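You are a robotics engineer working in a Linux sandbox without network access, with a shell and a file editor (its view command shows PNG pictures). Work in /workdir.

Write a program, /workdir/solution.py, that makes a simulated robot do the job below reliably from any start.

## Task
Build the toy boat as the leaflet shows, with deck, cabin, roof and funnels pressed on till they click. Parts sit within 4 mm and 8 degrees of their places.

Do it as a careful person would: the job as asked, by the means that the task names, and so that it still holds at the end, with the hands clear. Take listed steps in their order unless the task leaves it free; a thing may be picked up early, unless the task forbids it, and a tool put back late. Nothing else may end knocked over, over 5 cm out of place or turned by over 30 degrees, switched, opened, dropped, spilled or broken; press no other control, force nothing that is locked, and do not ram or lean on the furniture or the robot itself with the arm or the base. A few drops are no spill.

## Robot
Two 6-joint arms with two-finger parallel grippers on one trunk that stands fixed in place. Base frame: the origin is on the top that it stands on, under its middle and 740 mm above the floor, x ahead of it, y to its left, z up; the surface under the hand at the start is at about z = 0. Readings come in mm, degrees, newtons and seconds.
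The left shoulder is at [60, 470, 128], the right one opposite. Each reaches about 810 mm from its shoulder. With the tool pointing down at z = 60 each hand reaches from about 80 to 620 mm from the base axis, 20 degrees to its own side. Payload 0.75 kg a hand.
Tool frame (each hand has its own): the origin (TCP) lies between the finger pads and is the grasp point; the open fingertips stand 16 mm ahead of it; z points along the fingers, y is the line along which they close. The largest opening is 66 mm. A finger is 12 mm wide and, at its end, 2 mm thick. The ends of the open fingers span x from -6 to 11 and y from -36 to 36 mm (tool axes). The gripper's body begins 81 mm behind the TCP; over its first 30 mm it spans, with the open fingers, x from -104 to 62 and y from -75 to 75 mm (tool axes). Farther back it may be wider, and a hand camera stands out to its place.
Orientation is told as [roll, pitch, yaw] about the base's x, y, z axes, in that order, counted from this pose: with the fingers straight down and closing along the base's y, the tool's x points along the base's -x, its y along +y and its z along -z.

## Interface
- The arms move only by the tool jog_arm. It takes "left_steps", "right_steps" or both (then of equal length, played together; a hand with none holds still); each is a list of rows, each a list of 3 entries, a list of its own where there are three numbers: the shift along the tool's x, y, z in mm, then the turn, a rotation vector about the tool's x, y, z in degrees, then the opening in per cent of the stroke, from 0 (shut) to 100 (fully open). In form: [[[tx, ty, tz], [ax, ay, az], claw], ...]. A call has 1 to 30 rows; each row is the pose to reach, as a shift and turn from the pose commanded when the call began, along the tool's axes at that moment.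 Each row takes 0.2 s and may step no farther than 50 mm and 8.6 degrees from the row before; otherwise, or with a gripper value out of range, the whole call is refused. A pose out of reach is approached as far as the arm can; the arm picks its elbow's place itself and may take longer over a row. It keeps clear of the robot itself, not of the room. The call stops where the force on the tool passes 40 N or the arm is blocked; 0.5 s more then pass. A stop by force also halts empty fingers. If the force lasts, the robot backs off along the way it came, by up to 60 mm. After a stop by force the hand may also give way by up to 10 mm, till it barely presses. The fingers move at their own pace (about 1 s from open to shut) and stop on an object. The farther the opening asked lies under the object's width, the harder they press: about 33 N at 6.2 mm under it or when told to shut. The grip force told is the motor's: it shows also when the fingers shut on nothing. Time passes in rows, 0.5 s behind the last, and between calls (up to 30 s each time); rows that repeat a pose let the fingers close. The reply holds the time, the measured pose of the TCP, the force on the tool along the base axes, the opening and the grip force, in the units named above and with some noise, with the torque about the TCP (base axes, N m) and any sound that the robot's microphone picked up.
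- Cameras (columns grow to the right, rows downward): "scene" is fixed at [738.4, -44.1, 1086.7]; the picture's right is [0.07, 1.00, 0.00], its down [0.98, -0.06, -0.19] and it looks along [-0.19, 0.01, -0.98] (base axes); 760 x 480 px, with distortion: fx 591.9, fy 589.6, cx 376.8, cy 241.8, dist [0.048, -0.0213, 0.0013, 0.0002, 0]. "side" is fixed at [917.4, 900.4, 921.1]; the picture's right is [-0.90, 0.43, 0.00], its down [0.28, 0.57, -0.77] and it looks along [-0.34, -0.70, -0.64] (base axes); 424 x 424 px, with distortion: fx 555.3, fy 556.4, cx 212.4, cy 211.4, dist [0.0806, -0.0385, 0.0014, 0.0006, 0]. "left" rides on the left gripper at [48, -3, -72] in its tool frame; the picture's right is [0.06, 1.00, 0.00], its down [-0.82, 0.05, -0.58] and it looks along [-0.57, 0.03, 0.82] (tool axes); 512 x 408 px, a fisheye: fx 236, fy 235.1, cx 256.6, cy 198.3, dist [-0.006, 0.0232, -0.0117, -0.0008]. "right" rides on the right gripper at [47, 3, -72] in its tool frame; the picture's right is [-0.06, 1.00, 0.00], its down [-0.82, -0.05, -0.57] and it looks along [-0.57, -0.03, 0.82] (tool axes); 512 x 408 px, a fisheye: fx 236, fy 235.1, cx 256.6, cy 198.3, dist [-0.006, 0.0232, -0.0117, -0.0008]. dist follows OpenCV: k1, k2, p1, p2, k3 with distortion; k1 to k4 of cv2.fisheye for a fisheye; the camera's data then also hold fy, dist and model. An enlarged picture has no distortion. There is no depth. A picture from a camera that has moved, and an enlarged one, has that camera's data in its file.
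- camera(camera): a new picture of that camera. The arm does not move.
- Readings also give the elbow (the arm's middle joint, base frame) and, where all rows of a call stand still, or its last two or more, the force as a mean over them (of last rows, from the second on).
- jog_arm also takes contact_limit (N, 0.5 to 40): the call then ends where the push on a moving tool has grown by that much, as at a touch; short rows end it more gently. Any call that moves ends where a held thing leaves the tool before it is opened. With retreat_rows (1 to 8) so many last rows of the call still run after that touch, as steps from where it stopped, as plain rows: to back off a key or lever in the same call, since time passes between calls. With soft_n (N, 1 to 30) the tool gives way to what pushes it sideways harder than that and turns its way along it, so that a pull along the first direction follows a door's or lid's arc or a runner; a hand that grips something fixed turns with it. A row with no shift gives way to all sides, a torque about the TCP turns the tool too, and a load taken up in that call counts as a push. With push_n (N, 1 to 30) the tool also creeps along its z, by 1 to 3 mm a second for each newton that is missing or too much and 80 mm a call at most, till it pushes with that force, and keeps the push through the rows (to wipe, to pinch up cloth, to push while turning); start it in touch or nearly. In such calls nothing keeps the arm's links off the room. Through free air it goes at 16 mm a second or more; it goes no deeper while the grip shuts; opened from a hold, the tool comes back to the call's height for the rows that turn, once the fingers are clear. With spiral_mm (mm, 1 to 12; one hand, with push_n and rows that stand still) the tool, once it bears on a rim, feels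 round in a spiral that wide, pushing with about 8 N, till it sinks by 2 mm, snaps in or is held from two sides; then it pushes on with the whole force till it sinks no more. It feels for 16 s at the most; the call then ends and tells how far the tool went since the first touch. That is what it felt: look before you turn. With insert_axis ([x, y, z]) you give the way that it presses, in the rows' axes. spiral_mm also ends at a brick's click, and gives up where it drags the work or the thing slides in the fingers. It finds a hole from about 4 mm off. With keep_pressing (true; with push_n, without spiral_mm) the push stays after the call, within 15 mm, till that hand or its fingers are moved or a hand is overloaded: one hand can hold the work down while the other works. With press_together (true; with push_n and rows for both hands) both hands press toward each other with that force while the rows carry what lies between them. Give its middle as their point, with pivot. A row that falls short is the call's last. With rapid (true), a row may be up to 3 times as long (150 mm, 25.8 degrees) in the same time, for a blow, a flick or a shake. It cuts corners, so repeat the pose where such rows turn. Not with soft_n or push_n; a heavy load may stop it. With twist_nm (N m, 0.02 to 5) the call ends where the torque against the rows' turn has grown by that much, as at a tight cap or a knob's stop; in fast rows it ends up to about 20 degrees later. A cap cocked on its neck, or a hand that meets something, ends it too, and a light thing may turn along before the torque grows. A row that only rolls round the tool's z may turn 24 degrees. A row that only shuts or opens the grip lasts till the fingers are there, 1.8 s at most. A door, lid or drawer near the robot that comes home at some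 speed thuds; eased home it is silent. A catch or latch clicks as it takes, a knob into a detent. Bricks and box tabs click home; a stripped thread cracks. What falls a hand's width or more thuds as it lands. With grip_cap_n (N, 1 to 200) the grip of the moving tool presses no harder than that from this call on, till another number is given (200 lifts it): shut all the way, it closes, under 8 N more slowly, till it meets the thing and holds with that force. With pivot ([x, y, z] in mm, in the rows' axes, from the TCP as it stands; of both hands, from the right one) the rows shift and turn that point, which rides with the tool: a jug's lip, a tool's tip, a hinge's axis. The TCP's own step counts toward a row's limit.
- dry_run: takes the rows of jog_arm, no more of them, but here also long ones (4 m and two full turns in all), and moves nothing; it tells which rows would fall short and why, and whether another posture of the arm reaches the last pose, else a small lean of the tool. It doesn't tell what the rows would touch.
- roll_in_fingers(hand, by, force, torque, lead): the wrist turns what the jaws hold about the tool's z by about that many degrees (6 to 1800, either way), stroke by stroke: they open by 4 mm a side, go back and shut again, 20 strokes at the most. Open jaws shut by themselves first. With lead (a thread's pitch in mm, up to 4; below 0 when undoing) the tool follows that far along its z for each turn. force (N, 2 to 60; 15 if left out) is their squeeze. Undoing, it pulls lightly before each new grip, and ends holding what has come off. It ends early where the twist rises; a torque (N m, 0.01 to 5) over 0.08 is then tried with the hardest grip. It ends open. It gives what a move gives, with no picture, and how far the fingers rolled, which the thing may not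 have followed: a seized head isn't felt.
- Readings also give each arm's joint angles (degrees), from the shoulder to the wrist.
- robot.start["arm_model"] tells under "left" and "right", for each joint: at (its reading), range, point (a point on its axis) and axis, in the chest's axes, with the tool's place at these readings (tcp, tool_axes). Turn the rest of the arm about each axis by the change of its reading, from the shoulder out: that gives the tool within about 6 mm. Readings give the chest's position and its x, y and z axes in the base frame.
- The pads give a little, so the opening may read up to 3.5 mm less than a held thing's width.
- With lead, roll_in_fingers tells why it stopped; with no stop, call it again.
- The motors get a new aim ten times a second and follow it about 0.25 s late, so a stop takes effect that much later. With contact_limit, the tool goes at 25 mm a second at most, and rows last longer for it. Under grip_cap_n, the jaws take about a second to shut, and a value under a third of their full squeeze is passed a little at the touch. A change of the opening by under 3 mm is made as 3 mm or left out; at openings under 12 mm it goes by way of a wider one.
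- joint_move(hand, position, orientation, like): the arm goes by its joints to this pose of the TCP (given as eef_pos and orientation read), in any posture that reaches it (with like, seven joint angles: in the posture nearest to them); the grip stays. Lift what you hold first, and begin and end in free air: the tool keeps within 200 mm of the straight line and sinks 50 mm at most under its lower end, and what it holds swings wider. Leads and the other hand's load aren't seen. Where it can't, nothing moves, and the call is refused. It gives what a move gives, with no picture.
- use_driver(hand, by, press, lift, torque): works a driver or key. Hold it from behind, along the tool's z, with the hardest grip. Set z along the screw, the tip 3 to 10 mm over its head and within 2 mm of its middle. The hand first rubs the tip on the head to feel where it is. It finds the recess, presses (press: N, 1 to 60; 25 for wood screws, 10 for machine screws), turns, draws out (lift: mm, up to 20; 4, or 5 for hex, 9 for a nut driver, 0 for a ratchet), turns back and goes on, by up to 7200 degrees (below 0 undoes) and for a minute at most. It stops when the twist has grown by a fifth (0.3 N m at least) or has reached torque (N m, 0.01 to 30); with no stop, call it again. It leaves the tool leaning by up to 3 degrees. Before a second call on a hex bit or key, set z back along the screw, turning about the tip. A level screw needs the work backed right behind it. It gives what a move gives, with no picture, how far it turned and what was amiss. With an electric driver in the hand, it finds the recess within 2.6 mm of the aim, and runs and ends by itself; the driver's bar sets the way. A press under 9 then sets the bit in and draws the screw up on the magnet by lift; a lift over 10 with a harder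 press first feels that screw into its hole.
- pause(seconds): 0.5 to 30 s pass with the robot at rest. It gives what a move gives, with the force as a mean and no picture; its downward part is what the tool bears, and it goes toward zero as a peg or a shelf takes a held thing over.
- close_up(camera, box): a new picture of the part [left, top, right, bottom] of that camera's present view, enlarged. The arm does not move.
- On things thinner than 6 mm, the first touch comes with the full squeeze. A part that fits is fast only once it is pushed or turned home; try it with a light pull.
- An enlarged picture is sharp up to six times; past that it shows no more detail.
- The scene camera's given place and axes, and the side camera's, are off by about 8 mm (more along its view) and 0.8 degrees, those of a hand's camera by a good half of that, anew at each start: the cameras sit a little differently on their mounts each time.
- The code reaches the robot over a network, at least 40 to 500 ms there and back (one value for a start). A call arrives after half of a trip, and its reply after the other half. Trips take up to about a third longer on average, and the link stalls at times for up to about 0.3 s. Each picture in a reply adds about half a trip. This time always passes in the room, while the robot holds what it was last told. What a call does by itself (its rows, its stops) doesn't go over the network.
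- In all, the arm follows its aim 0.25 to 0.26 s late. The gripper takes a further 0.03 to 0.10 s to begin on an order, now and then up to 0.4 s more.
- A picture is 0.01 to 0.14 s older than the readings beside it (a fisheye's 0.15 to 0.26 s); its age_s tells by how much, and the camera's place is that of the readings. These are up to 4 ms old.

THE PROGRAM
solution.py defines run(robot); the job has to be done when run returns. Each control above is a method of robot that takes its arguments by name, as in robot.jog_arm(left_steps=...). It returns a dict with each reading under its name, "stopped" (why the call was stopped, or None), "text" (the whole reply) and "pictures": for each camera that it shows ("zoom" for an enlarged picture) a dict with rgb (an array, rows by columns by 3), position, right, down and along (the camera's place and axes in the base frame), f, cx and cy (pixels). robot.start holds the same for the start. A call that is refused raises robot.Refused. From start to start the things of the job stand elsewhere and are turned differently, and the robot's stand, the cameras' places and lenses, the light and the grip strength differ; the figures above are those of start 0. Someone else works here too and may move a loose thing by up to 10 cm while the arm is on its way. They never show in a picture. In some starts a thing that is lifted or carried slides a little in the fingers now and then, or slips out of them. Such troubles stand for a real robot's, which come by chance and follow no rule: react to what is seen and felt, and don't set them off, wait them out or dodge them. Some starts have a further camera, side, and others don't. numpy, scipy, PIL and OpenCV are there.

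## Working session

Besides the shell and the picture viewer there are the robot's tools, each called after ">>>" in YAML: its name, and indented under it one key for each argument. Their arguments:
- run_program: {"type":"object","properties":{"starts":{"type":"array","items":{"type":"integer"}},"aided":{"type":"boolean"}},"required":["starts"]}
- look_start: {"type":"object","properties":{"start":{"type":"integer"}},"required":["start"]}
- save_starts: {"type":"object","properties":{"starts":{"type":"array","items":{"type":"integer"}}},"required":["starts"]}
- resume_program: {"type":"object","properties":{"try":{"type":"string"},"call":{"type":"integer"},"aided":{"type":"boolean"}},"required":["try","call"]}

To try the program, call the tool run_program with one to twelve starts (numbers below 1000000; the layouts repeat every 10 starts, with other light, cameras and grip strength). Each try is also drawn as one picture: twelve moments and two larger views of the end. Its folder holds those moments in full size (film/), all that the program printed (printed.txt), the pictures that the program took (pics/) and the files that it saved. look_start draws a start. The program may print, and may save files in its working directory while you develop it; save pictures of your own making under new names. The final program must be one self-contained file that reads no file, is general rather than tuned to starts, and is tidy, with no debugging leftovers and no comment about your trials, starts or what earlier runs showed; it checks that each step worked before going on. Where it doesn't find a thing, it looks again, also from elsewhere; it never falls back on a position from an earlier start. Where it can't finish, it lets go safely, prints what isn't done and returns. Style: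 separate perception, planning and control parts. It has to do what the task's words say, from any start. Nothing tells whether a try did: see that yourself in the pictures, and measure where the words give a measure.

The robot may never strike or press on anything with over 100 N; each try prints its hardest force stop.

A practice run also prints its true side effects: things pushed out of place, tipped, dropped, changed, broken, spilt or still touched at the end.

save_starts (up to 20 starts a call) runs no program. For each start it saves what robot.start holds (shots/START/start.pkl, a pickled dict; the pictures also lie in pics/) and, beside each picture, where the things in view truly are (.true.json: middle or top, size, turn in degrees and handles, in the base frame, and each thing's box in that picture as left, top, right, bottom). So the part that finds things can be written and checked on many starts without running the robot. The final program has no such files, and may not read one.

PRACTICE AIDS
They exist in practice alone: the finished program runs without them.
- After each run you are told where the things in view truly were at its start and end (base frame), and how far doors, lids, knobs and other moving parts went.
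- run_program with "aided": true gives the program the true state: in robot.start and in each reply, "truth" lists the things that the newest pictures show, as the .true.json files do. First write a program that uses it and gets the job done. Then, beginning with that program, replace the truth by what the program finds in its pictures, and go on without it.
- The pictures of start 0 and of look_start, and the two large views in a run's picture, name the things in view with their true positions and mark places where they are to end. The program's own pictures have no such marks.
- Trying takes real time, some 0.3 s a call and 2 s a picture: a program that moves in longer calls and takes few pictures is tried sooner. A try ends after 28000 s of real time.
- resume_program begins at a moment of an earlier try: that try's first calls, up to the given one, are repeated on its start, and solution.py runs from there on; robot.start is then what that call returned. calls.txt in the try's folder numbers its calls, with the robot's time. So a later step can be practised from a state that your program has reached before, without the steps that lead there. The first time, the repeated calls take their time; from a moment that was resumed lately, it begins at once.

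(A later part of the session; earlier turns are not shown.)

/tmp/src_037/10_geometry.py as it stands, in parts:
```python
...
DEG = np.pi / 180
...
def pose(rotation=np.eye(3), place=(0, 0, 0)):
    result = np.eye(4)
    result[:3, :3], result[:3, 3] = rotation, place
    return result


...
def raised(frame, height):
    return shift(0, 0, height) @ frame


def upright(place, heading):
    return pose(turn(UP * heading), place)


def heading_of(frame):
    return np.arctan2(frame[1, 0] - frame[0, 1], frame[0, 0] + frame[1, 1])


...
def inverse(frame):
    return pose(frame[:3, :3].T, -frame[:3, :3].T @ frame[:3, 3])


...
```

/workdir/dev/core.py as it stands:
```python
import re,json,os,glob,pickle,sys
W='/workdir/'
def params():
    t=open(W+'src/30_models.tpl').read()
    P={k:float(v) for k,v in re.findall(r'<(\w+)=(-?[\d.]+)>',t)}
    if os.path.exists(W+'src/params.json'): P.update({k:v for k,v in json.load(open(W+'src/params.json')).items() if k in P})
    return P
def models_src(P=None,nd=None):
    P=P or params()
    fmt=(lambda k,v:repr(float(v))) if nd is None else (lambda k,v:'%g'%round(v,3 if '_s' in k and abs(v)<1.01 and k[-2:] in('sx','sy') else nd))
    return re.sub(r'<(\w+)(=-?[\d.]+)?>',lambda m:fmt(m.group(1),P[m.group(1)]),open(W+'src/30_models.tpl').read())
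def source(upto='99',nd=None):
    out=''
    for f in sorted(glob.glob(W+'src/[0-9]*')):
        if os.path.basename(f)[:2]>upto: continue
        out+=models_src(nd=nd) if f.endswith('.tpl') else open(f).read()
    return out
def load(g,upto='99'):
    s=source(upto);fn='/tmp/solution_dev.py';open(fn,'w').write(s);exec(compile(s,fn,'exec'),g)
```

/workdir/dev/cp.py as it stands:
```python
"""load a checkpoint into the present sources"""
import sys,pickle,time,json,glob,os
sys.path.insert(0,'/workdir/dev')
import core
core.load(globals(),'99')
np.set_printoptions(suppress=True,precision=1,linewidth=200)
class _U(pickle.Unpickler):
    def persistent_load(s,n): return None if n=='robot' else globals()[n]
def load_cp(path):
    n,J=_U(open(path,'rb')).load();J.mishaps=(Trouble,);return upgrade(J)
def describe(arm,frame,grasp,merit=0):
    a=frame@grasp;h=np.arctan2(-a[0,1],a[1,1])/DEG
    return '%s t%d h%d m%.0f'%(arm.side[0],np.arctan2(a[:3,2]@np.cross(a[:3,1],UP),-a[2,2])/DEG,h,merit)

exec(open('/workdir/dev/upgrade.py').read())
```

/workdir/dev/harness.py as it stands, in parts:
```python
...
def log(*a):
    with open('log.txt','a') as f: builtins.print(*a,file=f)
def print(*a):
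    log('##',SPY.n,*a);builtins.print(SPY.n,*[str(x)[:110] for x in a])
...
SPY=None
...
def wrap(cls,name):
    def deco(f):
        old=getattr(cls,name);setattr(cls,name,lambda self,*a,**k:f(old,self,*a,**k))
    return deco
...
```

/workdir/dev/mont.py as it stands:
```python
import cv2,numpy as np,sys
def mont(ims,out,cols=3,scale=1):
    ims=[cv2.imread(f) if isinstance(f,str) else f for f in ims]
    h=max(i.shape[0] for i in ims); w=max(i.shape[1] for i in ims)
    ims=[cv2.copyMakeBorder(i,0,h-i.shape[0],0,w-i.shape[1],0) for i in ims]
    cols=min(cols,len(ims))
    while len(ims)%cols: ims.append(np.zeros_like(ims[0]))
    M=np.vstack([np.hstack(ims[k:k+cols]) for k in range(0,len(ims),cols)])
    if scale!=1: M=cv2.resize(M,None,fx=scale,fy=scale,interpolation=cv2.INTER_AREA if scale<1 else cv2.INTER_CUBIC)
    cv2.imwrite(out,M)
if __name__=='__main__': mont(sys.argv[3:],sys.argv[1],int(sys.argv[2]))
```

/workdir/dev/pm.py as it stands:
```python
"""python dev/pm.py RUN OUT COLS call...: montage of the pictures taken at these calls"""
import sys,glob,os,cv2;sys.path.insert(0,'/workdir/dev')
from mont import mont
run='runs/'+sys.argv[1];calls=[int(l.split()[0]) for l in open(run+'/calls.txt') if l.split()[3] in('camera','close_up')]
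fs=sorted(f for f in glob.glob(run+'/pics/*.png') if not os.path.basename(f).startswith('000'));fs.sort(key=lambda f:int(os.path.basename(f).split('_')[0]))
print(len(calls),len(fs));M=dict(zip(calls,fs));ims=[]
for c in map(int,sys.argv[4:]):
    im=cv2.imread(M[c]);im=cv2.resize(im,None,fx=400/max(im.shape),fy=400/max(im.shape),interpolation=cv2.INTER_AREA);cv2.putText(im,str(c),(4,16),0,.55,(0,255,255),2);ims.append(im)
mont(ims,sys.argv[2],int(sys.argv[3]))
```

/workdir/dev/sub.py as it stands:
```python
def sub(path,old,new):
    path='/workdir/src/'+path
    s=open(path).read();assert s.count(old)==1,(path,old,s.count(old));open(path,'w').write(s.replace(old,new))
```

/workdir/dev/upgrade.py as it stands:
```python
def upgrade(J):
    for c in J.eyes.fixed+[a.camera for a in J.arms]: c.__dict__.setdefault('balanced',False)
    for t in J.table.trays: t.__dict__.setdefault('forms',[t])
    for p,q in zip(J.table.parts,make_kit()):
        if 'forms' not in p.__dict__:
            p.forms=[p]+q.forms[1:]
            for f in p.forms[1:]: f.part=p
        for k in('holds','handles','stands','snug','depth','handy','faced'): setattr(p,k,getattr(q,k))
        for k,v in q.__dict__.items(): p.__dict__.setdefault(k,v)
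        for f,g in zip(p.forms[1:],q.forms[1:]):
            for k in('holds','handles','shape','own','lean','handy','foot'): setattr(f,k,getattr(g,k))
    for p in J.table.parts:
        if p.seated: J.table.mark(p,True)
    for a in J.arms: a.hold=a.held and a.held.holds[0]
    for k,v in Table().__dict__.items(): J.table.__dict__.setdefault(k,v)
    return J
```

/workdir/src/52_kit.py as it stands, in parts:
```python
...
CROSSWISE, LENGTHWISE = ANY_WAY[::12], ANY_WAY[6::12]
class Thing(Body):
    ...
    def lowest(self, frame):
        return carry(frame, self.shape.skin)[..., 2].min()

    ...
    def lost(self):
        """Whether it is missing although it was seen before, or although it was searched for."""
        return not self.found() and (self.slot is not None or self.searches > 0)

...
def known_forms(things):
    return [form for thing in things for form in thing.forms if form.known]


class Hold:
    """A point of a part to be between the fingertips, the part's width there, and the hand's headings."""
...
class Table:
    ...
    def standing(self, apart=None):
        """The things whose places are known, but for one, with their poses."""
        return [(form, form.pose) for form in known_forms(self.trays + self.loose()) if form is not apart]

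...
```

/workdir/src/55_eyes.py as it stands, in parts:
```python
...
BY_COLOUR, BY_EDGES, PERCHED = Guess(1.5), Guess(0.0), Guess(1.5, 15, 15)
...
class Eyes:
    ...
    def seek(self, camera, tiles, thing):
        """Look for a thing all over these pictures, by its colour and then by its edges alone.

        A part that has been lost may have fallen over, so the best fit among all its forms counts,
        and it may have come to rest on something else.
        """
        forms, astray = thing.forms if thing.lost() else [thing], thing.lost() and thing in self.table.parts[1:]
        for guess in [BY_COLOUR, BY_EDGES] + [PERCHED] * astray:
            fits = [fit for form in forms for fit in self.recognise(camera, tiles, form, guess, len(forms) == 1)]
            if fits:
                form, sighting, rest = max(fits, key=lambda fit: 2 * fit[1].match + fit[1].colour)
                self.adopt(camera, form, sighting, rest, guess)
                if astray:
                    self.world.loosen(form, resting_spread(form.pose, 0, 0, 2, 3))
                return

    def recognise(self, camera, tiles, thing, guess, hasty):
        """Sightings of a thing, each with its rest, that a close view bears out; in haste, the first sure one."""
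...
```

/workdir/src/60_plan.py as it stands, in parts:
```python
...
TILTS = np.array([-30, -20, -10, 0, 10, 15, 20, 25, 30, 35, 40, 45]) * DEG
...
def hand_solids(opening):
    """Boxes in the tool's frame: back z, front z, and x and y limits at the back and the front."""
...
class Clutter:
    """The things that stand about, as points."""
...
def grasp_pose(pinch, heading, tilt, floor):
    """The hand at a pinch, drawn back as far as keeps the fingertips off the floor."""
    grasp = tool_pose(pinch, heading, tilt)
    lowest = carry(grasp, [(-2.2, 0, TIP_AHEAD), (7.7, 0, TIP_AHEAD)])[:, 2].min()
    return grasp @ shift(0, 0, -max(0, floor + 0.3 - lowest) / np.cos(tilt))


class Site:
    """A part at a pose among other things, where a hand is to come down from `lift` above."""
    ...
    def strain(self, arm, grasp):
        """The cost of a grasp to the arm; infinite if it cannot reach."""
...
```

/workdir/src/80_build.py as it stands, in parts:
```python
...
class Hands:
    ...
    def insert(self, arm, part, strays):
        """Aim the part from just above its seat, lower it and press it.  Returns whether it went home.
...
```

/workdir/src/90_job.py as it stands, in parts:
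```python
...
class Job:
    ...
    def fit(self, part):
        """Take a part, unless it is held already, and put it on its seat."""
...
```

```bash
cd /workdir && python dev/pm.py 039_start72 /tmp/a.png 3 240 248 249 && python dev/pm.py 039_start73 /tmp/b.png 3 224 241 243 245 249 250 && python - <<'E'
import cv2,numpy as np
a,b=cv2.imread('/tmp/a.png'),cv2.imread('/tmp/b.png');cv2.imwrite('/tmp/c.png',np.vstack([a,b]))
E
awk '/@@ drop/{p=1} p' runs/039_start73/log.txt | cut -c1-170 | head -20;  for r in 70 75; do awk '/@@ drop/{p=1} p' runs/039_start$r/log.txt | grep "@@\|found\|##\|take" | cut -c1-170; done
```

```text
129 129
132 132
@@ drop 216 fore weight off [ 17.9 -16.6] [389.7  16.1  52.9]
## 216 drop fore weight [ 18. -17.]
## 218 Trouble: the fore weight has slipped
   found 241 scene  fallen fore weight m0.81 c0.23 [393.7  15.7  13. ] h44 lean0
     see 241 scene white buoy m0.77 c0.18 s1.00 [-1.2 -0.1 -0.8] [ 0.  -9.2 -0. ]
     see 242 scene white buoy m0.68 c0.15 s1.00 [0.9 0.2 1.6] [ 1.8 -2.7  0. ]
   found 250 scene PERCHED white buoy m0.73 c0.21 [ 371.5 -168.6  -41.6] h33 lean8
== checkpoint call 250 t 356.6 real 476 cpu 76
## 250 Trouble: no arm can stand the fore weight up
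     see 252 scene white buoy m0.84 c0.19 s1.00 [-1.8 -0.2 -2. ] [-0.7 -7.  -0. ]
     see 253 scene white buoy m0.73 c0.22 s1.00 [ 0.6 -0.1  1.4] [ 0.6 -0.   0. ]
     see 253 scene fallen fore weight m0.89 c0.02 s0.64 [-0.3 -0.2  0.4] [-0.6 -2.9  0.2]
     see 254 scene fallen fore weight m0.81 c0.23 s0.65 [ 0.1 -0.   0.2] [0.5 0.5 0.1]
== checkpoint call 254 t 356.6 real 489 cpu 82
## 254 Trouble: no arm can stand the fore weight up
     see 256 scene white buoy m0.84 c0.18 s1.00 [-1.8 -0.1 -2. ] [-0.7 -6.8 -0.1]
     see 257 scene white buoy m0.73 c0.21 s1.00 [ 0.2  0.1 -0.6] [ 3.8 -0.1  0.3]
     see 257 scene fallen fore weight m0.89 c0.02 s0.64 [-0.3 -0.2  0.4] [-0.7 -2.9  0.2]
     see 258 scene fallen fore weight m0.81 c0.23 s0.65 [ 0.  -0.   0.2] [0.4 0.8 0.2]
== checkpoint call 258 t 356.6 real 511 cpu 93
@@ drop 224 fore weight off [5. 8.] [371.9  -7.8  42.9]
## 224 drop fore weight [5. 8.]
## 226 Trouble: the fore weight has slipped
   found 240 scene  fore weight m0.87 c0.39 [383.2  -7.    4.8] h80 lean0
-- take 241 fore weight [383.2  -7.    4.8] right t10 h79 cost10 open22
## 244 Trouble: the fore weight lies otherwise than was thought
-- take 250 fore weight [379.6  -5.6  16. ] right t12 h79 cost0 open30
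-- take 281 axle [ 479.1 -284.1   29.3] right t9 h-4 cost0 open26
@@ drop 295 axle off [-17.2   5. ] [425.3 -75.5  81. ]
## 295 drop axle [-17.   5.]
## 297 Trouble: the axle has slipped
   found 306 scene PERCHED axle m0.86 c0.99 [421.2 -78.3  43.1] h41 lean19
-- take 307 axle [421.2 -78.3  43.1] right t28 h41 cost0 open26
## 310 Trouble: the axle lies otherwise than was thought
-- take 316 axle [420.7 -77.4  52.6] right t27 h40 cost0 open26
-- take 348 deck [ 499.5 -393.1    3.5] right t0 h-4 cost0 open43
@@ drop 361 deck off [18.1 10.2] [380.5 -21.6  88.8]
## 361 drop deck [18. 10.]
## 363 Trouble: the deck has slipped
   found 368 scene  deck m0.80 c0.99 [391.3 -26.7  39.6] h128 lean0
-- take 369 deck [391.3 -26.7  39.6] right t14 h128 cost0 open43
## 372 Trouble: the deck lies otherwise than was thought
-- take 378 deck [388.  -25.2  43.1] left t34 h-52 cost3 open43
## 409 Not on the boat: cabin, roof, aft funnel, fore funnel, orange buoy, white buoy, captain, mast
## 410 t 675.5 real 883 cpu 108
@@ drop 235 fore weight off [-26.8  -4.7] [404.9 -24.7  48.3]
## 235 drop fore weight [-27.  -5.]
## 237 Trouble: the fore weight has slipped
   found 257 scene  fore weight m0.82 c0.50 [414.6 -20.    4.9] h129 lean0
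   found 267 scene PERCHED white buoy m0.73 c0.16 [ 366.9 -197.   -39.7] h-43 lean8
## 267 Trouble: no arm can take the fore weight to the boat where it stands
   found 278 scene PERCHED white buoy m0.67 c0.33 [463.3 259.1 -15. ] h-43 lean71
-- take 278 fore weight [414.6 -20.    4.9] right t15 h38 cost12 open36
## 281 Trouble: the fore weight lies otherwise than was thought
-- take 287 fore weight [409.9 -19.4   8.4] right t13 h36 cost12 open36
-- take 312 fore weight [ 384.9 -185.1   10.3] right t10 h127 cost0 open30
-- take 342 axle [ 484.9 -299.8   29.5] right t9 h-6 cost0 open26
@@ drop 354 axle off [24.3  8.2] [397.8 -44.5  85.2]
## 354 drop axle [24.  8.]
## 356 Trouble: the axle has slipped
   found 367 scene PERCHED axle m0.88 c0.89 [383.6 -55.9  49.2] h29 lean17
-- take 367 axle [383.6 -55.9  49.2] right t-2 h29 cost3 open26
-- take 395 deck [ 502.5 -408.7    3.5] right t0 h-6 cost0 open43
@@ drop 409 deck off [25.6  6.8] [379.8 -13.6  83.3]
## 409 drop deck [26.  7.]
## 411 Trouble: the deck has slipped
   found 417 scene  deck m0.86 c0.92 [383.2 -15.8  40.4] h126 lean0
-- take 417 deck [383.2 -15.8  40.4] right t15 h125 cost0 open43
## 452 Not on the boat: cabin, roof, aft funnel, fore funnel, orange buoy, white buoy, captain, mast
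## 453 t 750.0 real 1022 cpu 140
```

View /tmp/c.png

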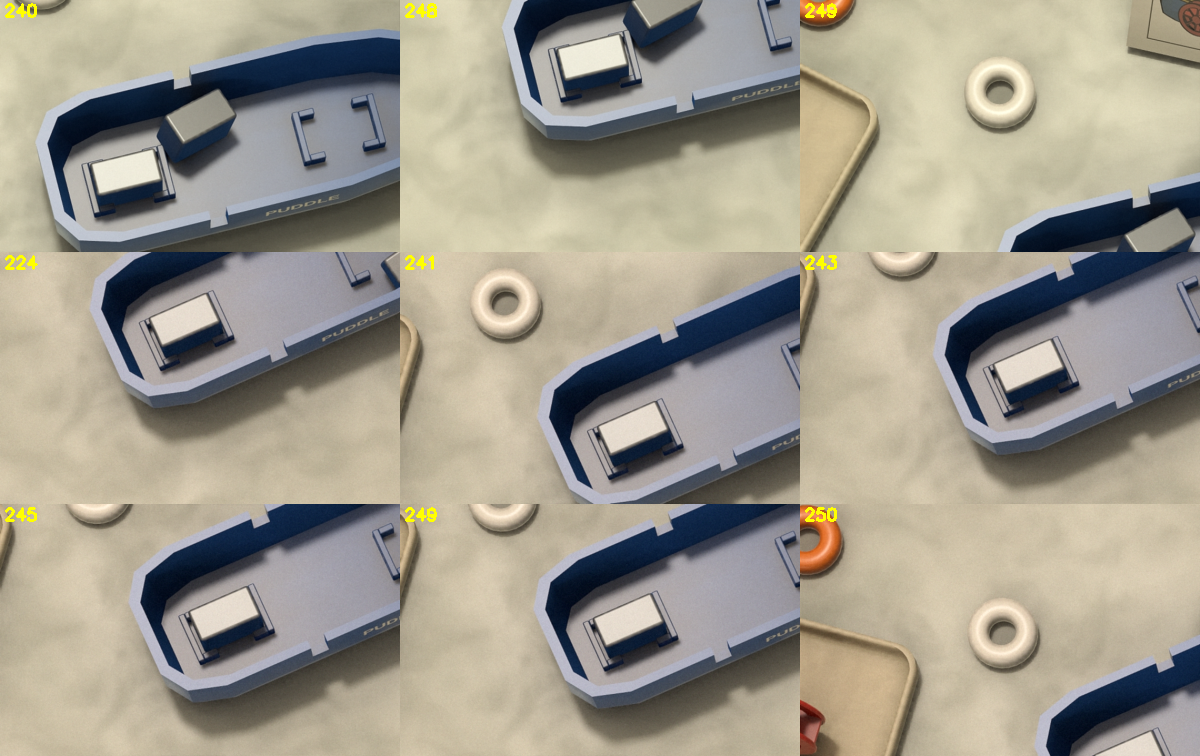

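```bash
cd /workdir && cat > /tmp/t.py <<'E'
exec(open('/workdir/dev/cp.py').read())
for run,n,tp,yaw,tilt in(('72',249,(409,-65,19),145,14),('73',250,(396,13,22),-46,14)):
    J=load_cp('runs/039_start%s/cp_%d.pkl'%(run,n));T=J.table;w=known_forms([T.parts[2]])[0]
    print(run,w.name,(inverse(T.hull.pose)@w.pose)[:3,3],(heading_of(w.pose)-heading_of(T.hull.pose))/DEG,'hull',T.hull.pose[:3,3],heading_of(T.hull.pose)/DEG)
    P=T.parts[2]
    if run=='73':
        w=P;w.local=upright((393.7,15.7,11),-46*DEG)
    site=Site(w,w.pose,T.standing(w) if run=='72' else [(T.hull,T.hull.pose)],45,3)
    site.clutter=Clutter([(T.hull,T.hull.pose)])
    for hold in w.holds+w.handles+[Hold((0,0,19),30,LENGTHWISE),Hold((0,0,19),16),Hold((-8,0,19),16),Hold((8,0,19),16),Hold((0,5,19),30,LENGTHWISE),Hold((0,-5,19),30,LENGTHWISE)]:
        for h in hold.headings:
            r=[]
            for t in TILTS:
                g=grasp_pose(hold.pinch,h,t,w.foot)
                gaps=np.min([site.clutter.gaps(raised(w.pose@g,z),hand_solids(hold.width+6)) for z in(0,15,35)],axis=0)
                st=min(site.strain(a,g) for a in J.arms)
                r.append('%4.1f%s'%(gaps[:2].min(),' ' if np.isfinite(st) else 'x'))
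            print(hold.pinch,hold.width,'h%3d'%round(h/DEG),' '.join(r))
E
OMP_NUM_THREADS=1 python /tmp/t.py
```

```text
72 fore weight [-36.5  13.9   6. ] 16.17371766174069 hull [398.7 -29.2  -0.7] 125.00631418243304
[ 0.  0. 15.] 16 h  0  0.0   0.0   0.0   0.0   0.0   0.0   0.0   0.0   0.0   0.0   0.0   0.0 
[ 0.  0. 15.] 16 h180  0.0   0.0   0.0   0.0   0.0   0.0   0.0   0.0   0.0   0.0x  0.0x  0.0x
[ 0.  0. 15.] 30 h 90  0.0x  0.0x  0.0x  0.0x  0.0x  0.0x  0.0x  0.0x  0.0x  0.0x  0.0x  0.0x
[ 0.  0. 15.] 30 h270  0.0x  0.0x  0.0   0.0   0.0   0.0   0.0   0.0   0.0   0.0   0.0   0.0x
[ 0.  0. 19.] 30 h 90  0.0x  0.0x  0.0x  0.0x  0.0x  0.0x  0.0x  0.0x  0.0x  0.0x  0.0x  0.0x
[ 0.  0. 19.] 30 h270  0.0x  0.0x  0.0   0.0   0.0   0.0   0.0   0.0   0.0   0.0   0.0   0.0x
[ 0.  0. 19.] 16 h  0  0.0   0.0   0.0   0.0   0.0   0.0   0.0   0.0   0.0   0.0   0.0   0.0 
[ 0.  0. 19.] 16 h180  0.0   0.0   0.0   0.0   0.0   0.0   0.0   0.0   0.0   0.0x  0.0x  0.0x
[-8.  0. 19.] 16 h  0  0.0   0.0   0.0   0.0   0.0   0.0   0.0   0.0   0.0   0.0   0.2   0.0 
[-8.  0. 19.] 16 h180  0.0   0.0   0.0   0.0   0.0   0.0   0.0   0.0   0.0   0.0   0.0x  0.0x
[ 8.  0. 19.] 16 h  0  0.0   0.0   0.0   0.0   0.0   0.0   0.0   0.0   0.0   0.0   0.0   0.0 
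[ 8.  0. 19.] 16 h180  0.0   0.0   0.0   0.0   0.0   0.0   0.0   0.0   0.0   0.0x  0.0x  0.0x
[ 0.  5. 19.] 30 h 90  0.0x  0.0x  0.0x  0.0x  0.0x  0.0x  0.0x  0.0x  0.0x  0.0x  0.0x  0.0x
[ 0.  5. 19.] 30 h270  0.0x  0.0x  0.0   0.0   0.0   0.0   0.0   0.0   0.0   0.0   0.0   0.0x
[ 0. -5. 19.] 30 h 90  0.0x  0.0x  0.0x  0.0x  0.0x  0.0x  0.0x  0.0x  0.0x  0.0x  0.0x  0.0x
[ 0. -5. 19.] 30 h270  0.0x  0.0x  0.0   0.0   0.0   0.0   0.0   0.0   0.0   0.0   0.0   0.0x
73 fallen fore weight [ 43.8 -19.9  13.5] -80.05659981275028 hull [401.6 -31.8  -0.4] 123.85241333818063
[ 0.  0. 15.] 16 h  0  0.0   0.0   0.0x  0.0x  0.0x  0.0   0.0   0.0   0.0   0.0   0.0   0.0 
[ 0.  0. 15.] 16 h180  0.0x  0.0x  0.0x  0.0x  0.0x  0.0x  0.0   0.0   0.0   0.0   0.0   0.0 
[ 0.  0. 15.] 30 h 90  0.0x  0.0x  0.0x  0.0x  0.0   0.0   0.0   0.4   0.3   0.1   0.3   0.4 
[ 0.  0. 15.] 30 h270  0.3x  0.9x  0.0x  0.0x  0.0x  0.0x  0.0x  0.0x  0.0x  0.0x  0.0x  0.0x
[ 0.  0. 19.] 30 h 90  0.0x  0.0x  0.0x  0.0x  0.0   0.0   0.0   0.3   0.4   0.2   0.0   0.0 
[ 0.  0. 19.] 30 h270  0.4x  0.3x  0.0x  0.0x  0.0x  0.0x  0.0x  0.0x  0.0x  0.0x  0.0x  0.0x
[ 0.  0. 19.] 16 h  0  0.0   0.0   0.0x  0.0x  0.0x  0.0   0.0   0.0   0.0   0.0   0.0   0.0 
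[ 0.  0. 19.] 16 h180  0.0x  0.0x  0.0x  0.0x  0.0x  0.0x  0.0   0.0   0.0   0.0   0.0   0.0 
[-8.  0. 19.] 16 h  0  0.0   0.0   0.0x  0.0x  0.0x  0.0   0.0   0.0   0.0   0.0   0.0   0.0 
[-8.  0. 19.] 16 h180  0.0x  0.0x  0.0x  0.0x  0.0x  0.0x  0.0x  0.0   0.0   0.0   0.0   0.0 
[ 8.  0. 19.] 16 h  0  0.0   0.0   0.0x  0.0x  0.0x  0.0x  0.0   0.0   0.0   0.0   0.0   0.0 
[ 8.  0. 19.] 16 h180  0.0x  0.0x  0.0x  0.0x  0.0x  0.0x  0.0   0.0   0.0   0.0   0.0   0.0 
[ 0.  5. 19.] 30 h 90  0.0x  0.0x  0.0x  0.0x  0.0   0.0   0.0   0.0   0.0   0.0   0.0   0.0 
[ 0.  5. 19.] 30 h270  0.0x  0.0x  0.0x  0.0x  0.0x  0.0x  0.0x  0.0x  0.0x  0.0x  0.0x  0.0x
[ 0. -5. 19.] 30 h 90  0.0x  0.0x  0.0x  0.3x  2.6   3.6   4.6   5.0   4.8   4.6   4.6   2.6 
[ 0. -5. 19.] 30 h270  4.7x  5.3x  4.6x  2.8x  0.6x  0.0x  0.0x  0.0x  0.0x  0.0x  0.0x  0.0x
```

```bash
cd /workdir && cat > /tmp/e2.py <<'E'
import sys;sys.path.insert(0,'/workdir/dev')
from sub import sub
sub('55_eyes.py','''        A part that has been lost may have fallen over, so the best fit among all its forms counts,
        and it may have come to rest on something else.
        """
        forms, astray = thing.forms if thing.lost() else [thing], thing.lost() and thing in self.table.parts[1:]
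        for guess in [BY_COLOUR, BY_EDGES] + [PERCHED] * astray:
            fits = [fit for form in forms for fit in self.recognise(camera, tiles, form, guess, len(forms) == 1)]
            if fits:
''','''        A part that has been lost may have fallen over, so the best fit among all its forms counts,
        and it may rest on something with one end.  One that fell from a height may be perched anywhere.
        """
        forms, astray = thing.forms if thing.lost() else [thing], thing.lost() and thing in self.table.parts[1:]
        fell = any(form.slot is not None and form.lowest(form.pose) > 10 for form in forms)
        for guess in [BY_COLOUR, BY_EDGES] + [PERCHED] * fell:
            fits = [fit for form in forms for fit in self.recognise(camera, tiles, form, guess, len(forms) == 1)
                    if guess is not PERCHED or form.lowest(camera.pose @ fit[1].frame) > -8]
            if fits:
''')
E
python /tmp/e2.py; cat > dev/x_late.py <<'E'
DROP=('cabin','roof','funnel','buoy','captain','mast')
E
cat > dev/x_some.py <<'E'
KEY=None
@wrap(Job,'start_up')
def _(old,self):
    global DROP
    key=int(abs(SPY.start['left_eef_pos'][1])*10)
    DROP=[('deck','cabin','aft funnel','captain'),('deck','roof','orange buoy','mast'),('axle','deck','fore funnel','white buoy')][key%3]
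    log('DROP',DROP);old(self)
E
python dev/mk.py harness x_drop2 x_some
```

```text
(no output)
```

>>> run_program:
  starts: [71,74,76,77,78,79]
  aided: true

```text
start 71: the program ran to its end; ended at 1323 s after 802 calls; force stops 0; side effects: none; picture: runs/040_start71/film.png
truly, at the start (base frame, mm): boat hull middle [479.0, -74.0, 20.0], turned 115.0 degrees; ballast weight middle [602.0, -302.0, 15.0], turned -170.0 degrees; ballast weight middle [594.0, -252.0, 15.0], turned -170.0 degrees; paddle wheel axle middle [479.0, -294.0, 31.0], turned -170.0 degrees; boat mast middle [397.0, 260.0, 51.0], turned 95.0 degrees; toy captain middle [452.0, 265.0, 25.0], turned 95.0 degrees; orange lifebuoy middle [515.0, 262.0, 9.0], turned 95.0 degrees; white lifebuoy middle [579.0, 267.0, 9.0], turned 95.0 degrees; boat deck middle [527.0, -394.0, 22.0], turned -170.0 degrees; boat cabin middle [581.0, 160.0, 24.0], turned 95.0 degrees; cabin roof middle [501.0, 154.0, 15.0], turned 95.0 degrees; boat funnel middle [408.0, 121.0, 22.0], turned 95.0 degrees; boat funnel middle [404.0, 179.0, 22.0], turned 95.0 degrees; boat leaflet middle [193.0, 72.0, 133.0], turned 89.0 degrees; small red t-shirt middle [204.0, -254.0, 11.0], its own corners (two of the hem, then the upper outer ends) [[95.0, -281.0, 12.0], [95.0, -207.0, 8.0], [174.0, -188.0, 9.0], [176.0, -319.0, 11.0]], the middle of its top edge [92.0, -259.0, 8.0], 27% lying open; cabin parts tray middle [492.0, 198.0, 9.0], turned 95.0 degrees
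truly, at the end (base frame, mm): boat hull middle [396.0, -31.0, 20.0], turned 125.0 degrees; ballast weight middle [379.0, -6.0, 16.0], turned -56.0 degrees; ballast weight middle [435.0, -87.0, 16.0], turned 125.0 degrees; paddle wheel axle middle [414.0, -61.0, 29.0], turned -147.0 degrees; boat mast middle [355.0, 31.0, 92.0], turned -163.0 degrees; toy captain middle [374.0, 4.0, 66.0], turned 124.0 degrees; orange lifebuoy middle [442.0, -97.0, 50.0], turned -141.0 degrees; white lifebuoy middle [442.0, -97.0, 60.0], turned 93.0 degrees; boat deck middle [396.0, -31.0, 54.0], turned 124.0 degrees; boat cabin middle [407.0, -48.0, 65.0], turned 124.0 degrees; cabin roof middle [407.0, -48.0, 91.0], turned -55.0 degrees; boat funnel middle [419.0, -64.0, 108.0], turned 124.0 degrees; boat funnel middle [396.0, -31.0, 108.0], turned 26.0 degrees; deck parts tray middle [523.0, -342.0, 7.0], turned 100.0 degrees; small red t-shirt middle [204.0, -254.0, 11.0], its own corners (two of the hem, then the upper outer ends) [[95.0, -281.0, 12.0], [95.0, -207.0, 8.0], [174.0, -188.0, 9.0], [176.0, -319.0, 11.0]], the middle of its top edge [92.0, -259.0, 8.0], 27% lying open; cabin parts tray middle [492.0, 198.0, 9.0], turned 95.0 degrees
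282 drop deck [-11. -16.]
284 Trouble: the deck has slipped
387 drop roof [ 19. -10.]
389 Trouble: the roof has slipped
405 Trouble: no arm can take the roof to the boat where it stands
574 drop orange buoy [ 1. -7.]
576 Trouble: the orange buoy has slipped
582 Trouble: no arm can take the orange buoy to the boat where it stands
737 drop mast [25. 11.]
739 Trouble: the mast has slipped
745 Trouble: no arm can stand the mast up
801 The boat is built.
802 t 1301.2 real 1746 cpu 187

start 74: the program ran to its end; ended at 1495 s after 679 calls; force stops 0; side effects: none; picture: runs/040_start74/film.png
truly, at the start (base frame, mm): boat hull middle [485.0, -66.0, 20.0], turned 123.0 degrees; ballast weight middle [600.0, -328.0, 15.0], turned 170.0 degrees; ballast weight middle [608.0, -279.0, 15.0], turned 170.0 degrees; paddle wheel axle middle [486.0, -280.0, 31.0], turned 170.0 degrees; boat mast middle [405.0, 258.0, 51.0], turned 91.0 degrees; toy captain middle [460.0, 258.0, 25.0], turned 91.0 degrees; orange lifebuoy middle [523.0, 251.0, 9.0], turned 91.0 degrees; white lifebuoy middle [587.0, 251.0, 9.0], turned 91.0 degrees; boat deck middle [498.0, -390.0, 22.0], turned 170.0 degrees; boat cabin middle [581.0, 144.0, 24.0], turned 91.0 degrees; cabin roof middle [501.0, 144.0, 15.0], turned 91.0 degrees; boat funnel middle [406.0, 118.0, 22.0], turned 91.0 degrees; boat funnel middle [406.0, 176.0, 22.0], turned 91.0 degrees; boat leaflet middle [198.0, 104.0, 133.0], turned 88.0 degrees; small red t-shirt middle [204.0, -254.0, 11.0], its own corners (two of the hem, then the upper outer ends) [[95.0, -281.0, 12.0], [95.0, -207.0, 8.0], [174.0, -188.0, 9.0], [176.0, -319.0, 11.0]], the middle of its top edge [92.0, -259.0, 8.0], 27%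 lying open; cabin parts tray middle [496.0, 189.0, 9.0], turned 91.0 degrees
truly, at the end (base frame, mm): boat hull middle [382.0, -31.0, 20.0], turned 128.0 degrees; ballast weight middle [424.0, -86.0, 16.0], turned 128.0 degrees; ballast weight middle [363.0, -9.0, 16.0], turned -52.0 degrees; paddle wheel axle middle [404.0, -58.0, 29.0], turned -143.0 degrees; boat mast middle [324.0, -39.0, 10.0], turned -166.0 degrees; toy captain middle [357.0, 2.0, 66.0], turned 128.0 degrees; orange lifebuoy middle [434.0, -94.0, 50.0], turned -132.0 degrees; white lifebuoy middle [433.0, -95.0, 60.0], turned 114.0 degrees; boat deck middle [382.0, -31.0, 54.0], turned 129.0 degrees; boat cabin middle [395.0, -47.0, 65.0], turned 129.0 degrees; cabin roof middle [395.0, -47.0, 91.0], turned 128.0 degrees; boat funnel middle [382.0, -31.0, 108.0], turned 83.0 degrees; boat funnel middle [407.0, -63.0, 108.0], turned 52.0 degrees; deck parts tray middle [512.0, -340.0, 7.0], turned 80.0 degrees; small red t-shirt middle [204.0, -254.0, 11.0], its own corners (two of the hem, then the upper outer ends) [[95.0, -281.0, 12.0], [95.0, -207.0, 8.0], [174.0, -188.0, 9.0], [176.0, -319.0, 11.0]], the middle of its top edge [92.0, -259.0, 8.0], 27% lying open; cabin parts tray middle [496.0, 189.0, 9.0], turned 91.0 degrees
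263 drop deck [-30.  12.]
265 Trouble: the deck has slipped
274 Trouble: the deck lies otherwise than was thought
364 drop roof [-6. -0.]
366 Trouble: the roof has slipped
485 drop orange buoy [ 5. 16.]
487 Trouble: the orange buoy has slipped
508 Trouble: the orange buoy lies otherwise than was thought
639 drop mast [ -3. -10.]
641 Trouble: the mast has slipped
657 Trouble: no arm can stand the mast up
660 Trouble: no arm can stand the mast up
663 Trouble: no arm can stand the mast up
666 Trouble: no arm can stand the mast up
669 Trouble: no arm can stand the mast up
672 Trouble: no arm can stand the mast up
675 Trouble: no arm can stand the mast up
678 Trouble: no arm can stand the mast up
678 Not on the boat: mast
679 t 1371.1 real 1968 cpu 221

start 76: the program ran to its end; ended at 794 s after 573 calls; force stops 0; side effects: none; picture: runs/040_start76/film.png
truly, at the start (base frame, mm): boat hull middle [463.0, -84.0, 20.0], turned 120.0 degrees; ballast weight middle [596.0, -336.0, 15.0], turned 172.0 degrees; ballast weight middle [603.0, -286.0, 15.0], turned 172.0 degrees; paddle wheel axle middle [481.0, -291.0, 31.0], turned 172.0 degrees; boat mast middle [424.0, 268.0, 51.0], turned 94.0 degrees; toy captain middle [478.0, 272.0, 25.0], turned 94.0 degrees; orange lifebuoy middle [542.0, 268.0, 9.0], turned 94.0 degrees; white lifebuoy middle [606.0, 272.0, 9.0], turned 94.0 degrees; boat deck middle [496.0, -401.0, 22.0], turned 172.0 degrees; boat cabin middle [606.0, 165.0, 24.0], turned 94.0 degrees; cabin roof middle [526.0, 160.0, 15.0], turned 94.0 degrees; boat funnel middle [433.0, 129.0, 22.0], turned 94.0 degrees; boat funnel middle [429.0, 187.0, 22.0], turned 94.0 degrees; boat leaflet middle [190.0, 73.0, 133.0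], turned 83.0 degrees; small red t-shirt middle [204.0, -254.0, 11.0], its own corners (two of the hem, then the upper outer ends) [[95.0, -281.0, 12.0], [95.0, -207.0, 8.0], [174.0, -188.0, 9.0], [176.0, -319.0, 11.0]], the middle of its top edge [92.0, -259.0, 8.0], 27% lying open; cabin parts tray middle [518.0, 204.0, 9.0], turned 94.0 degrees
truly, at the end (base frame, mm): boat hull middle [397.0, -30.0, 20.0], turned 126.0 degrees; ballast weight middle [379.0, -5.0, 16.0], turned -54.0 degrees; ballast weight middle [436.0, -85.0, 16.0], turned 125.0 degrees; paddle wheel axle middle [418.0, -57.0, 29.0], turned -144.0 degrees; boat mast middle [424.0, 268.0, 51.0], turned 94.0 degrees; toy captain middle [478.0, 272.0, 25.0], turned 94.0 degrees; orange lifebuoy middle [388.0, -169.0, 5.0], turned -57.0 degrees; white lifebuoy middle [349.0, -210.0, 5.0], turned -58.0 degrees; boat deck middle [397.0, -30.0, 54.0], turned 127.0 degrees; boat cabin middle [409.0, -46.0, 65.0], turned 127.0 degrees; cabin roof middle [376.0, 94.0, 25.0], turned -59.0 degrees; boat funnel middle [433.0, 129.0, 22.0], turned 94.0 degrees; boat funnel middle [429.0, 187.0, 22.0], turned 94.0 degrees; deck parts tray middle [508.0, -350.0, 7.0], turned 82.0 degrees; small red t-shirt middle [204.0, -254.0, 11.0], its own corners (two of the hem, then the upper outer ends) [[95.0, -281.0, 12.0], [95.0, -207.0, 8.0], [174.0, -188.0, 9.0], [176.0, -319.0, 11.0]], the middle of its top edge [92.0, -259.0, 8.0], 27% lying open; cabin parts tray middle [518.0, 204.0, 9.0], turned 94.0 degrees
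248 drop deck [ -0. -10.]
250 Trouble: the deck has slipped
259 Trouble: the deck lies otherwise than was thought
343 drop roof [-1. -5.]
345 Trouble: the roof has slipped
377 Trouble: no arm can take the roof to the boat where it stands
392 Trouble: the roof lies otherwise than was thought
429 Trouble: the roof is not to be found
462 Trouble: the roof is not to be found
495 Trouble: the roof is not to be found
526 Trouble: the roof is not to be found
546 Trouble: the roof is not where it was
569 Trouble: the roof is not where it was
572 Not on the boat: roof, aft funnel, fore funnel, orange buoy, white buoy, captain, mast
573 t 794.2 real 1174 cpu 185

start 77: the program crashed; ended at 112 s after 68 calls; force stops 0; side effects: none; picture: runs/040_start77/film.png
truly, at the start (base frame, mm): boat hull middle [477.0, -72.0, 20.0], turned 101.0 degrees; ballast weight middle [600.0, -336.0, 15.0], turned 176.0 degrees; ballast weight middle [604.0, -286.0, 15.0], turned 176.0 degrees; paddle wheel axle middle [483.0, -298.0, 31.0], turned 176.0 degrees; boat mast middle [409.0, 257.0, 51.0], turned 92.0 degrees; toy captain middle [464.0, 259.0, 25.0], turned 92.0 degrees; orange lifebuoy middle [527.0, 253.0, 9.0], turned 92.0 degrees; white lifebuoy middle [591.0, 256.0, 9.0], turned 92.0 degrees; boat deck middle [504.0, -407.0, 22.0], turned 176.0 degrees; boat cabin middle [588.0, 149.0, 24.0], turned 92.0 degrees; cabin roof middle [508.0, 146.0, 15.0], turned 92.0 degrees; boat funnel middle [414.0, 117.0, 22.0], turned 92.0 degrees; boat funnel middle [412.0, 175.0, 22.0], turned 92.0 degrees; boat leaflet middle [186.0, 145.0, 133.0], turned 81.0 degrees; cabin parts tray middle [502.0, 190.0, 9.0], turned 92.0 degrees; small red t-shirt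 middle [204.0, -254.0, 11.0], its own corners (two of the hem, then the upper outer ends) [[95.0, -281.0, 12.0], [95.0, -207.0, 8.0], [174.0, -188.0, 9.0], [176.0, -319.0, 11.0]], the middle of its top edge [92.0, -259.0, 8.0], 27% lying open
truly, at the end (base frame, mm): boat hull middle [565.0, -81.0, 20.0], turned 111.0 degrees; ballast weight middle [600.0, -336.0, 15.0], turned 176.0 degrees; ballast weight middle [604.0, -286.0, 15.0], turned 176.0 degrees; paddle wheel axle middle [483.0, -298.0, 31.0], turned 176.0 degrees; boat mast middle [409.0, 257.0, 51.0], turned 92.0 degrees; toy captain middle [464.0, 259.0, 25.0], turned 92.0 degrees; orange lifebuoy middle [392.0, -191.0, 5.0], turned 122.0 degrees; white lifebuoy middle [591.0, 256.0, 9.0], turned 92.0 degrees; boat deck middle [504.0, -407.0, 22.0], turned 176.0 degrees; boat cabin middle [588.0, 149.0, 24.0], turned 92.0 degrees; cabin roof middle [508.0, 146.0, 15.0], turned 92.0 degrees; boat funnel middle [414.0, 117.0, 22.0], turned 92.0 degrees; boat funnel middle [412.0, 175.0, 22.0], turned 92.0 degrees; deck parts tray middle [513.0, -355.0, 7.0], turned 86.0 degrees; small red t-shirt middle [204.0, -254.0, 11.0], its own corners (two of the hem, then the upper outer ends) [[95.0, -281.0, 12.0], [95.0, -207.0, 8.0], [174.0, -188.0, 9.0], [176.0, -319.0, 11.0]], the middle of its top edge [92.0, -259.0, 8.0], 27% lying open; cabin parts tray middle [502.0, 190.0, 9.0], turned 92.0 degrees
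Traceback (most recent call last):
  File "solution.py", line 2496, in run
    _run(begin(robot));SPY.camera(camera='scene');print('t',SPY.t,'real %.0f cpu %.0f'%(time.time()-T0,time.process_time()))
    ~~~~^^^^^^^^^^^^^^
  File "solution.py", line 2410, in run
    job.build()
    ~~~~~~~~~^^
  File "solution.py", line 2178, in build
    self.attempt(self.clear_hands, self.take_stock, self.advance)
    ~~~~~~~~~~~~^^^^^^^^^^^^^^^^^^^^^^^^^^^^^^^^^^^^^^^^^^^^^^^^^
  File "solution.py", line 2164, in attempt
    step()
    ~~~~^^
  File "solution.py", line 2224, in take_stock
    eyes.seek(camera, tiles, thing)
    ~~~~~~~~~^^^^^^^^^^^^^^^^^^^^^^
  File "solution.py", line 1427, in seek
    fits = [fit for form in forms for fit in self.recognise(camera, tiles, form, guess, len(forms) == 1)
                                             ~~~~~~~~~~~~~~^^^^^^^^^^^^^^^^^^^^^^^^^^^^^^^^^^^^^^^^^^^^^
  File "solution.py", line 1439, in recognise
    for sighting, frame, doubt in self.candidates(camera, tiles, thing, guess):
                                  ~~~~~~~~~~~~~~~^^^^^^^^^^^^^^^^^^^^^^^^^^^^^
  File "solution.py", line 1411, in candidates
    scan(view, eye, shape, thing.rests(), area, self.room_for(camera, view, thing), guess.neutral)]
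    ~~~~^^^^^^^^^^^^^^^^^^^^^^^^^^^^^^^^^^^^^^^^^^^^^^^^^^^^^^^^^^^^^^^^^^^^^^^^^^^^^^^^^^^^^^^^^^
  File "solution.py", line 757, in scan
    spots[:, 2] = ground(spots)
                  ~~~~~~^^^^^^^
  File "solution.py", line 1401, in ground
    height = self.table.ground(places, thing.footprint) * (thing not in self.table.trays)
             ~~~~~~~~~~~~~~~~~^^^^^^^^^^^^^^^^^^^^^^^^^
  File "solution.py", line 1174, in ground
    for floor in known_forms(self.trays) + self.floors() * self.hull.known:
                                           ~~~~~~~~~~~~~~^~~~~~~~~~~~~~~~~
TypeError: can't multiply sequence by non-int of type 'numpy.bool'

start 78: the program ran to its end; ended at 990 s after 412 calls; force stops 0; side effects: none; picture: runs/040_start78/film.png
truly, at the start (base frame, mm): boat hull middle [459.0, -77.0, 20.0], turned 87.0 degrees; ballast weight middle [584.0, -327.0, 15.0], turned 168.0 degrees; ballast weight middle [594.0, -278.0, 15.0], turned 168.0 degrees; paddle wheel axle middle [472.0, -275.0, 31.0], turned 168.0 degrees; boat mast middle [421.0, 266.0, 51.0], turned 86.0 degrees; toy captain middle [476.0, 262.0, 25.0], turned 86.0 degrees; orange lifebuoy middle [538.0, 250.0, 9.0], turned 86.0 degrees; white lifebuoy middle [602.0, 246.0, 9.0], turned 86.0 degrees; boat deck middle [480.0, -386.0, 22.0], turned 168.0 degrees; boat cabin middle [588.0, 139.0, 24.0], turned 86.0 degrees; cabin roof middle [508.0, 145.0, 15.0], turned 86.0 degrees; boat funnel middle [411.0, 126.0, 22.0], turned 86.0 degrees; boat funnel middle [415.0, 184.0, 22.0], turned 86.0 degrees; boat leaflet middle [178.0, 130.0, 133.0], turned 86.0 degrees; small red t-shirt middle [204.0, -254.0, 11.0], its own corners (two of the hem, then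 the upper outer ends) [[95.0, -281.0, 12.0], [95.0, -207.0, 8.0], [174.0, -188.0, 9.0], [176.0, -319.0, 11.0]], the middle of its top edge [92.0, -259.0, 8.0], 27% lying open; cabin parts tray middle [506.0, 190.0, 9.0], turned 86.0 degrees
truly, at the end (base frame, mm): boat hull middle [398.0, -33.0, 20.0], turned 122.0 degrees; ballast weight middle [383.0, -7.0, 16.0], turned -58.0 degrees; ballast weight middle [434.0, -90.0, 16.0], turned 122.0 degrees; paddle wheel axle middle [416.0, -63.0, 29.0], turned -148.0 degrees; boat mast middle [421.0, 266.0, 51.0], turned 86.0 degrees; toy captain middle [476.0, 262.0, 25.0], turned 88.0 degrees; orange lifebuoy middle [361.0, -151.0, 5.0], turned 118.0 degrees; white lifebuoy middle [383.0, -309.0, 9.0], turned -105.0 degrees; boat deck middle [398.0, -33.0, 54.0], turned 122.0 degrees; boat cabin middle [408.0, -50.0, 65.0], turned 122.0 degrees; cabin roof middle [286.0, -140.0, 19.0], turned 155.0 degrees; boat funnel middle [411.0, 126.0, 22.0], turned 86.0 degrees; boat funnel middle [415.0, 184.0, 22.0], turned 86.0 degrees; deck parts tray middle [495.0, -335.0, 7.0], turned 78.0 degrees; small red t-shirt middle [204.0, -254.0, 11.0], its own corners (two of the hem, then the upper outer ends) [[95.0, -281.0, 12.0], [95.0, -207.0, 8.0], [174.0, -188.0, 9.0], [176.0, -319.0, 11.0]], the middle of its top edge [92.0, -259.0, 8.0], 27% lying open; cabin parts tray middle [506.0, 190.0, 9.0], turned 86.0 degrees
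250 drop deck [ 24. -14.]
252 Trouble: the deck has slipped
260 Trouble: the deck lies otherwise than was thought
340 drop roof [-8. 17.]
342 Trouble: the roof has slipped
383 Trouble: no arm can take the roof to the boat where it stands
387 Trouble: no arm can take the roof to the boat where it stands
391 Trouble: no arm can take the roof to the boat where it stands
395 Trouble: no arm can take the roof to the boat where it stands
399 Trouble: no arm can take the roof to the boat where it stands
403 Trouble: no arm can take the roof to the boat where it stands
407 Trouble: no arm can take the roof to the boat where it stands
411 Trouble: no arm can take the roof to the boat where it stands
411 Not on the boat: roof, aft funnel, fore funnel, orange buoy, white buoy, captain, mast
412 t 742.0 real 1707 cpu 633

start 79: the program ran to its end; ended at 1282 s after 768 calls; force stops 0; side effects: none; picture: runs/040_start79/film.png
truly, at the start (base frame, mm): boat hull middle [484.0, -39.0, 20.0], turned 85.0 degrees; ballast weight middle [612.0, -339.0, 15.0], turned 175.0 degrees; ballast weight middle [616.0, -289.0, 15.0], turned 175.0 degrees; paddle wheel axle middle [495.0, -300.0, 31.0], turned 175.0 degrees; boat mast middle [395.0, 268.0, 51.0], turned 94.0 degrees; toy captain middle [450.0, 271.0, 25.0], turned 94.0 degrees; orange lifebuoy middle [513.0, 267.0, 9.0], turned 94.0 degrees; white lifebuoy middle [577.0, 272.0, 9.0], turned 94.0 degrees; boat deck middle [516.0, -409.0, 22.0], turned 175.0 degrees; boat cabin middle [577.0, 164.0, 24.0], turned 94.0 degrees; cabin roof middle [497.0, 159.0, 15.0], turned 94.0 degrees; boat funnel middle [404.0, 128.0, 22.0], turned 94.0 degrees; boat funnel middle [400.0, 186.0, 22.0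], turned 94.0 degrees; boat leaflet middle [196.0, 136.0, 133.0], turned 88.0 degrees; small red t-shirt middle [204.0, -254.0, 11.0], its own corners (two of the hem, then the upper outer ends) [[95.0, -281.0, 12.0], [95.0, -207.0, 8.0], [174.0, -188.0, 9.0], [176.0, -319.0, 11.0]], the middle of its top edge [92.0, -259.0, 8.0], 27% lying open; cabin parts tray middle [489.0, 204.0, 9.0], turned 94.0 degrees
truly, at the end (base frame, mm): boat hull middle [389.0, -26.0, 20.0], turned 124.0 degrees; ballast weight middle [428.0, -81.0, 16.0], turned 124.0 degrees; ballast weight middle [373.0, -1.0, 16.0], turned -55.0 degrees; paddle wheel axle middle [409.0, -55.0, 29.0], turned -145.0 degrees; boat mast middle [348.0, 36.0, 92.0], turned 64.0 degrees; toy captain middle [367.0, 9.0, 66.0], turned 124.0 degrees; orange lifebuoy middle [435.0, -91.0, 50.0], turned 122.0 degrees; white lifebuoy middle [436.0, -91.0, 60.0], turned 47.0 degrees; boat deck middle [389.0, -26.0, 54.0], turned 124.0 degrees; boat cabin middle [401.0, -42.0, 65.0], turned 124.0 degrees; cabin roof middle [401.0, -42.0, 91.0], turned 123.0 degrees; boat funnel middle [390.0, -25.0, 108.0], turned 119.0 degrees; boat funnel middle [412.0, -59.0, 108.0], turned -162.0 degrees; deck parts tray middle [525.0, -358.0, 7.0], turned 85.0 degrees; small red t-shirt middle [204.0, -254.0, 11.0], its own corners (two of the hem, then the upper outer ends) [[95.0, -281.0, 12.0], [95.0, -207.0, 8.0], [174.0, -188.0, 9.0], [176.0, -319.0, 11.0]], the middle of its top edge [92.0, -259.0, 8.0], 27% lying open; cabin parts tray middle [489.0, 204.0, 9.0], turned 94.0 degrees
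125 Trouble: the white buoy is not where it was
242 drop axle [-15.  -9.]
244 Trouble: the axle has slipped
256 Trouble: no arm can take the axle to the boat where it stands
331 drop deck [  4. -18.]
333 Trouble: the deck has slipped
346 Trouble: the deck lies otherwise than was thought
505 drop fore funnel [12. -1.]
507 Trouble: the fore funnel has slipped
518 Trouble: no arm can stand the fore funnel up
646 drop white buoy [  8. -11.]
648 Trouble: the white buoy has slipped
767 The boat is built.
768 t 1260.5 real 1670 cpu 179
```

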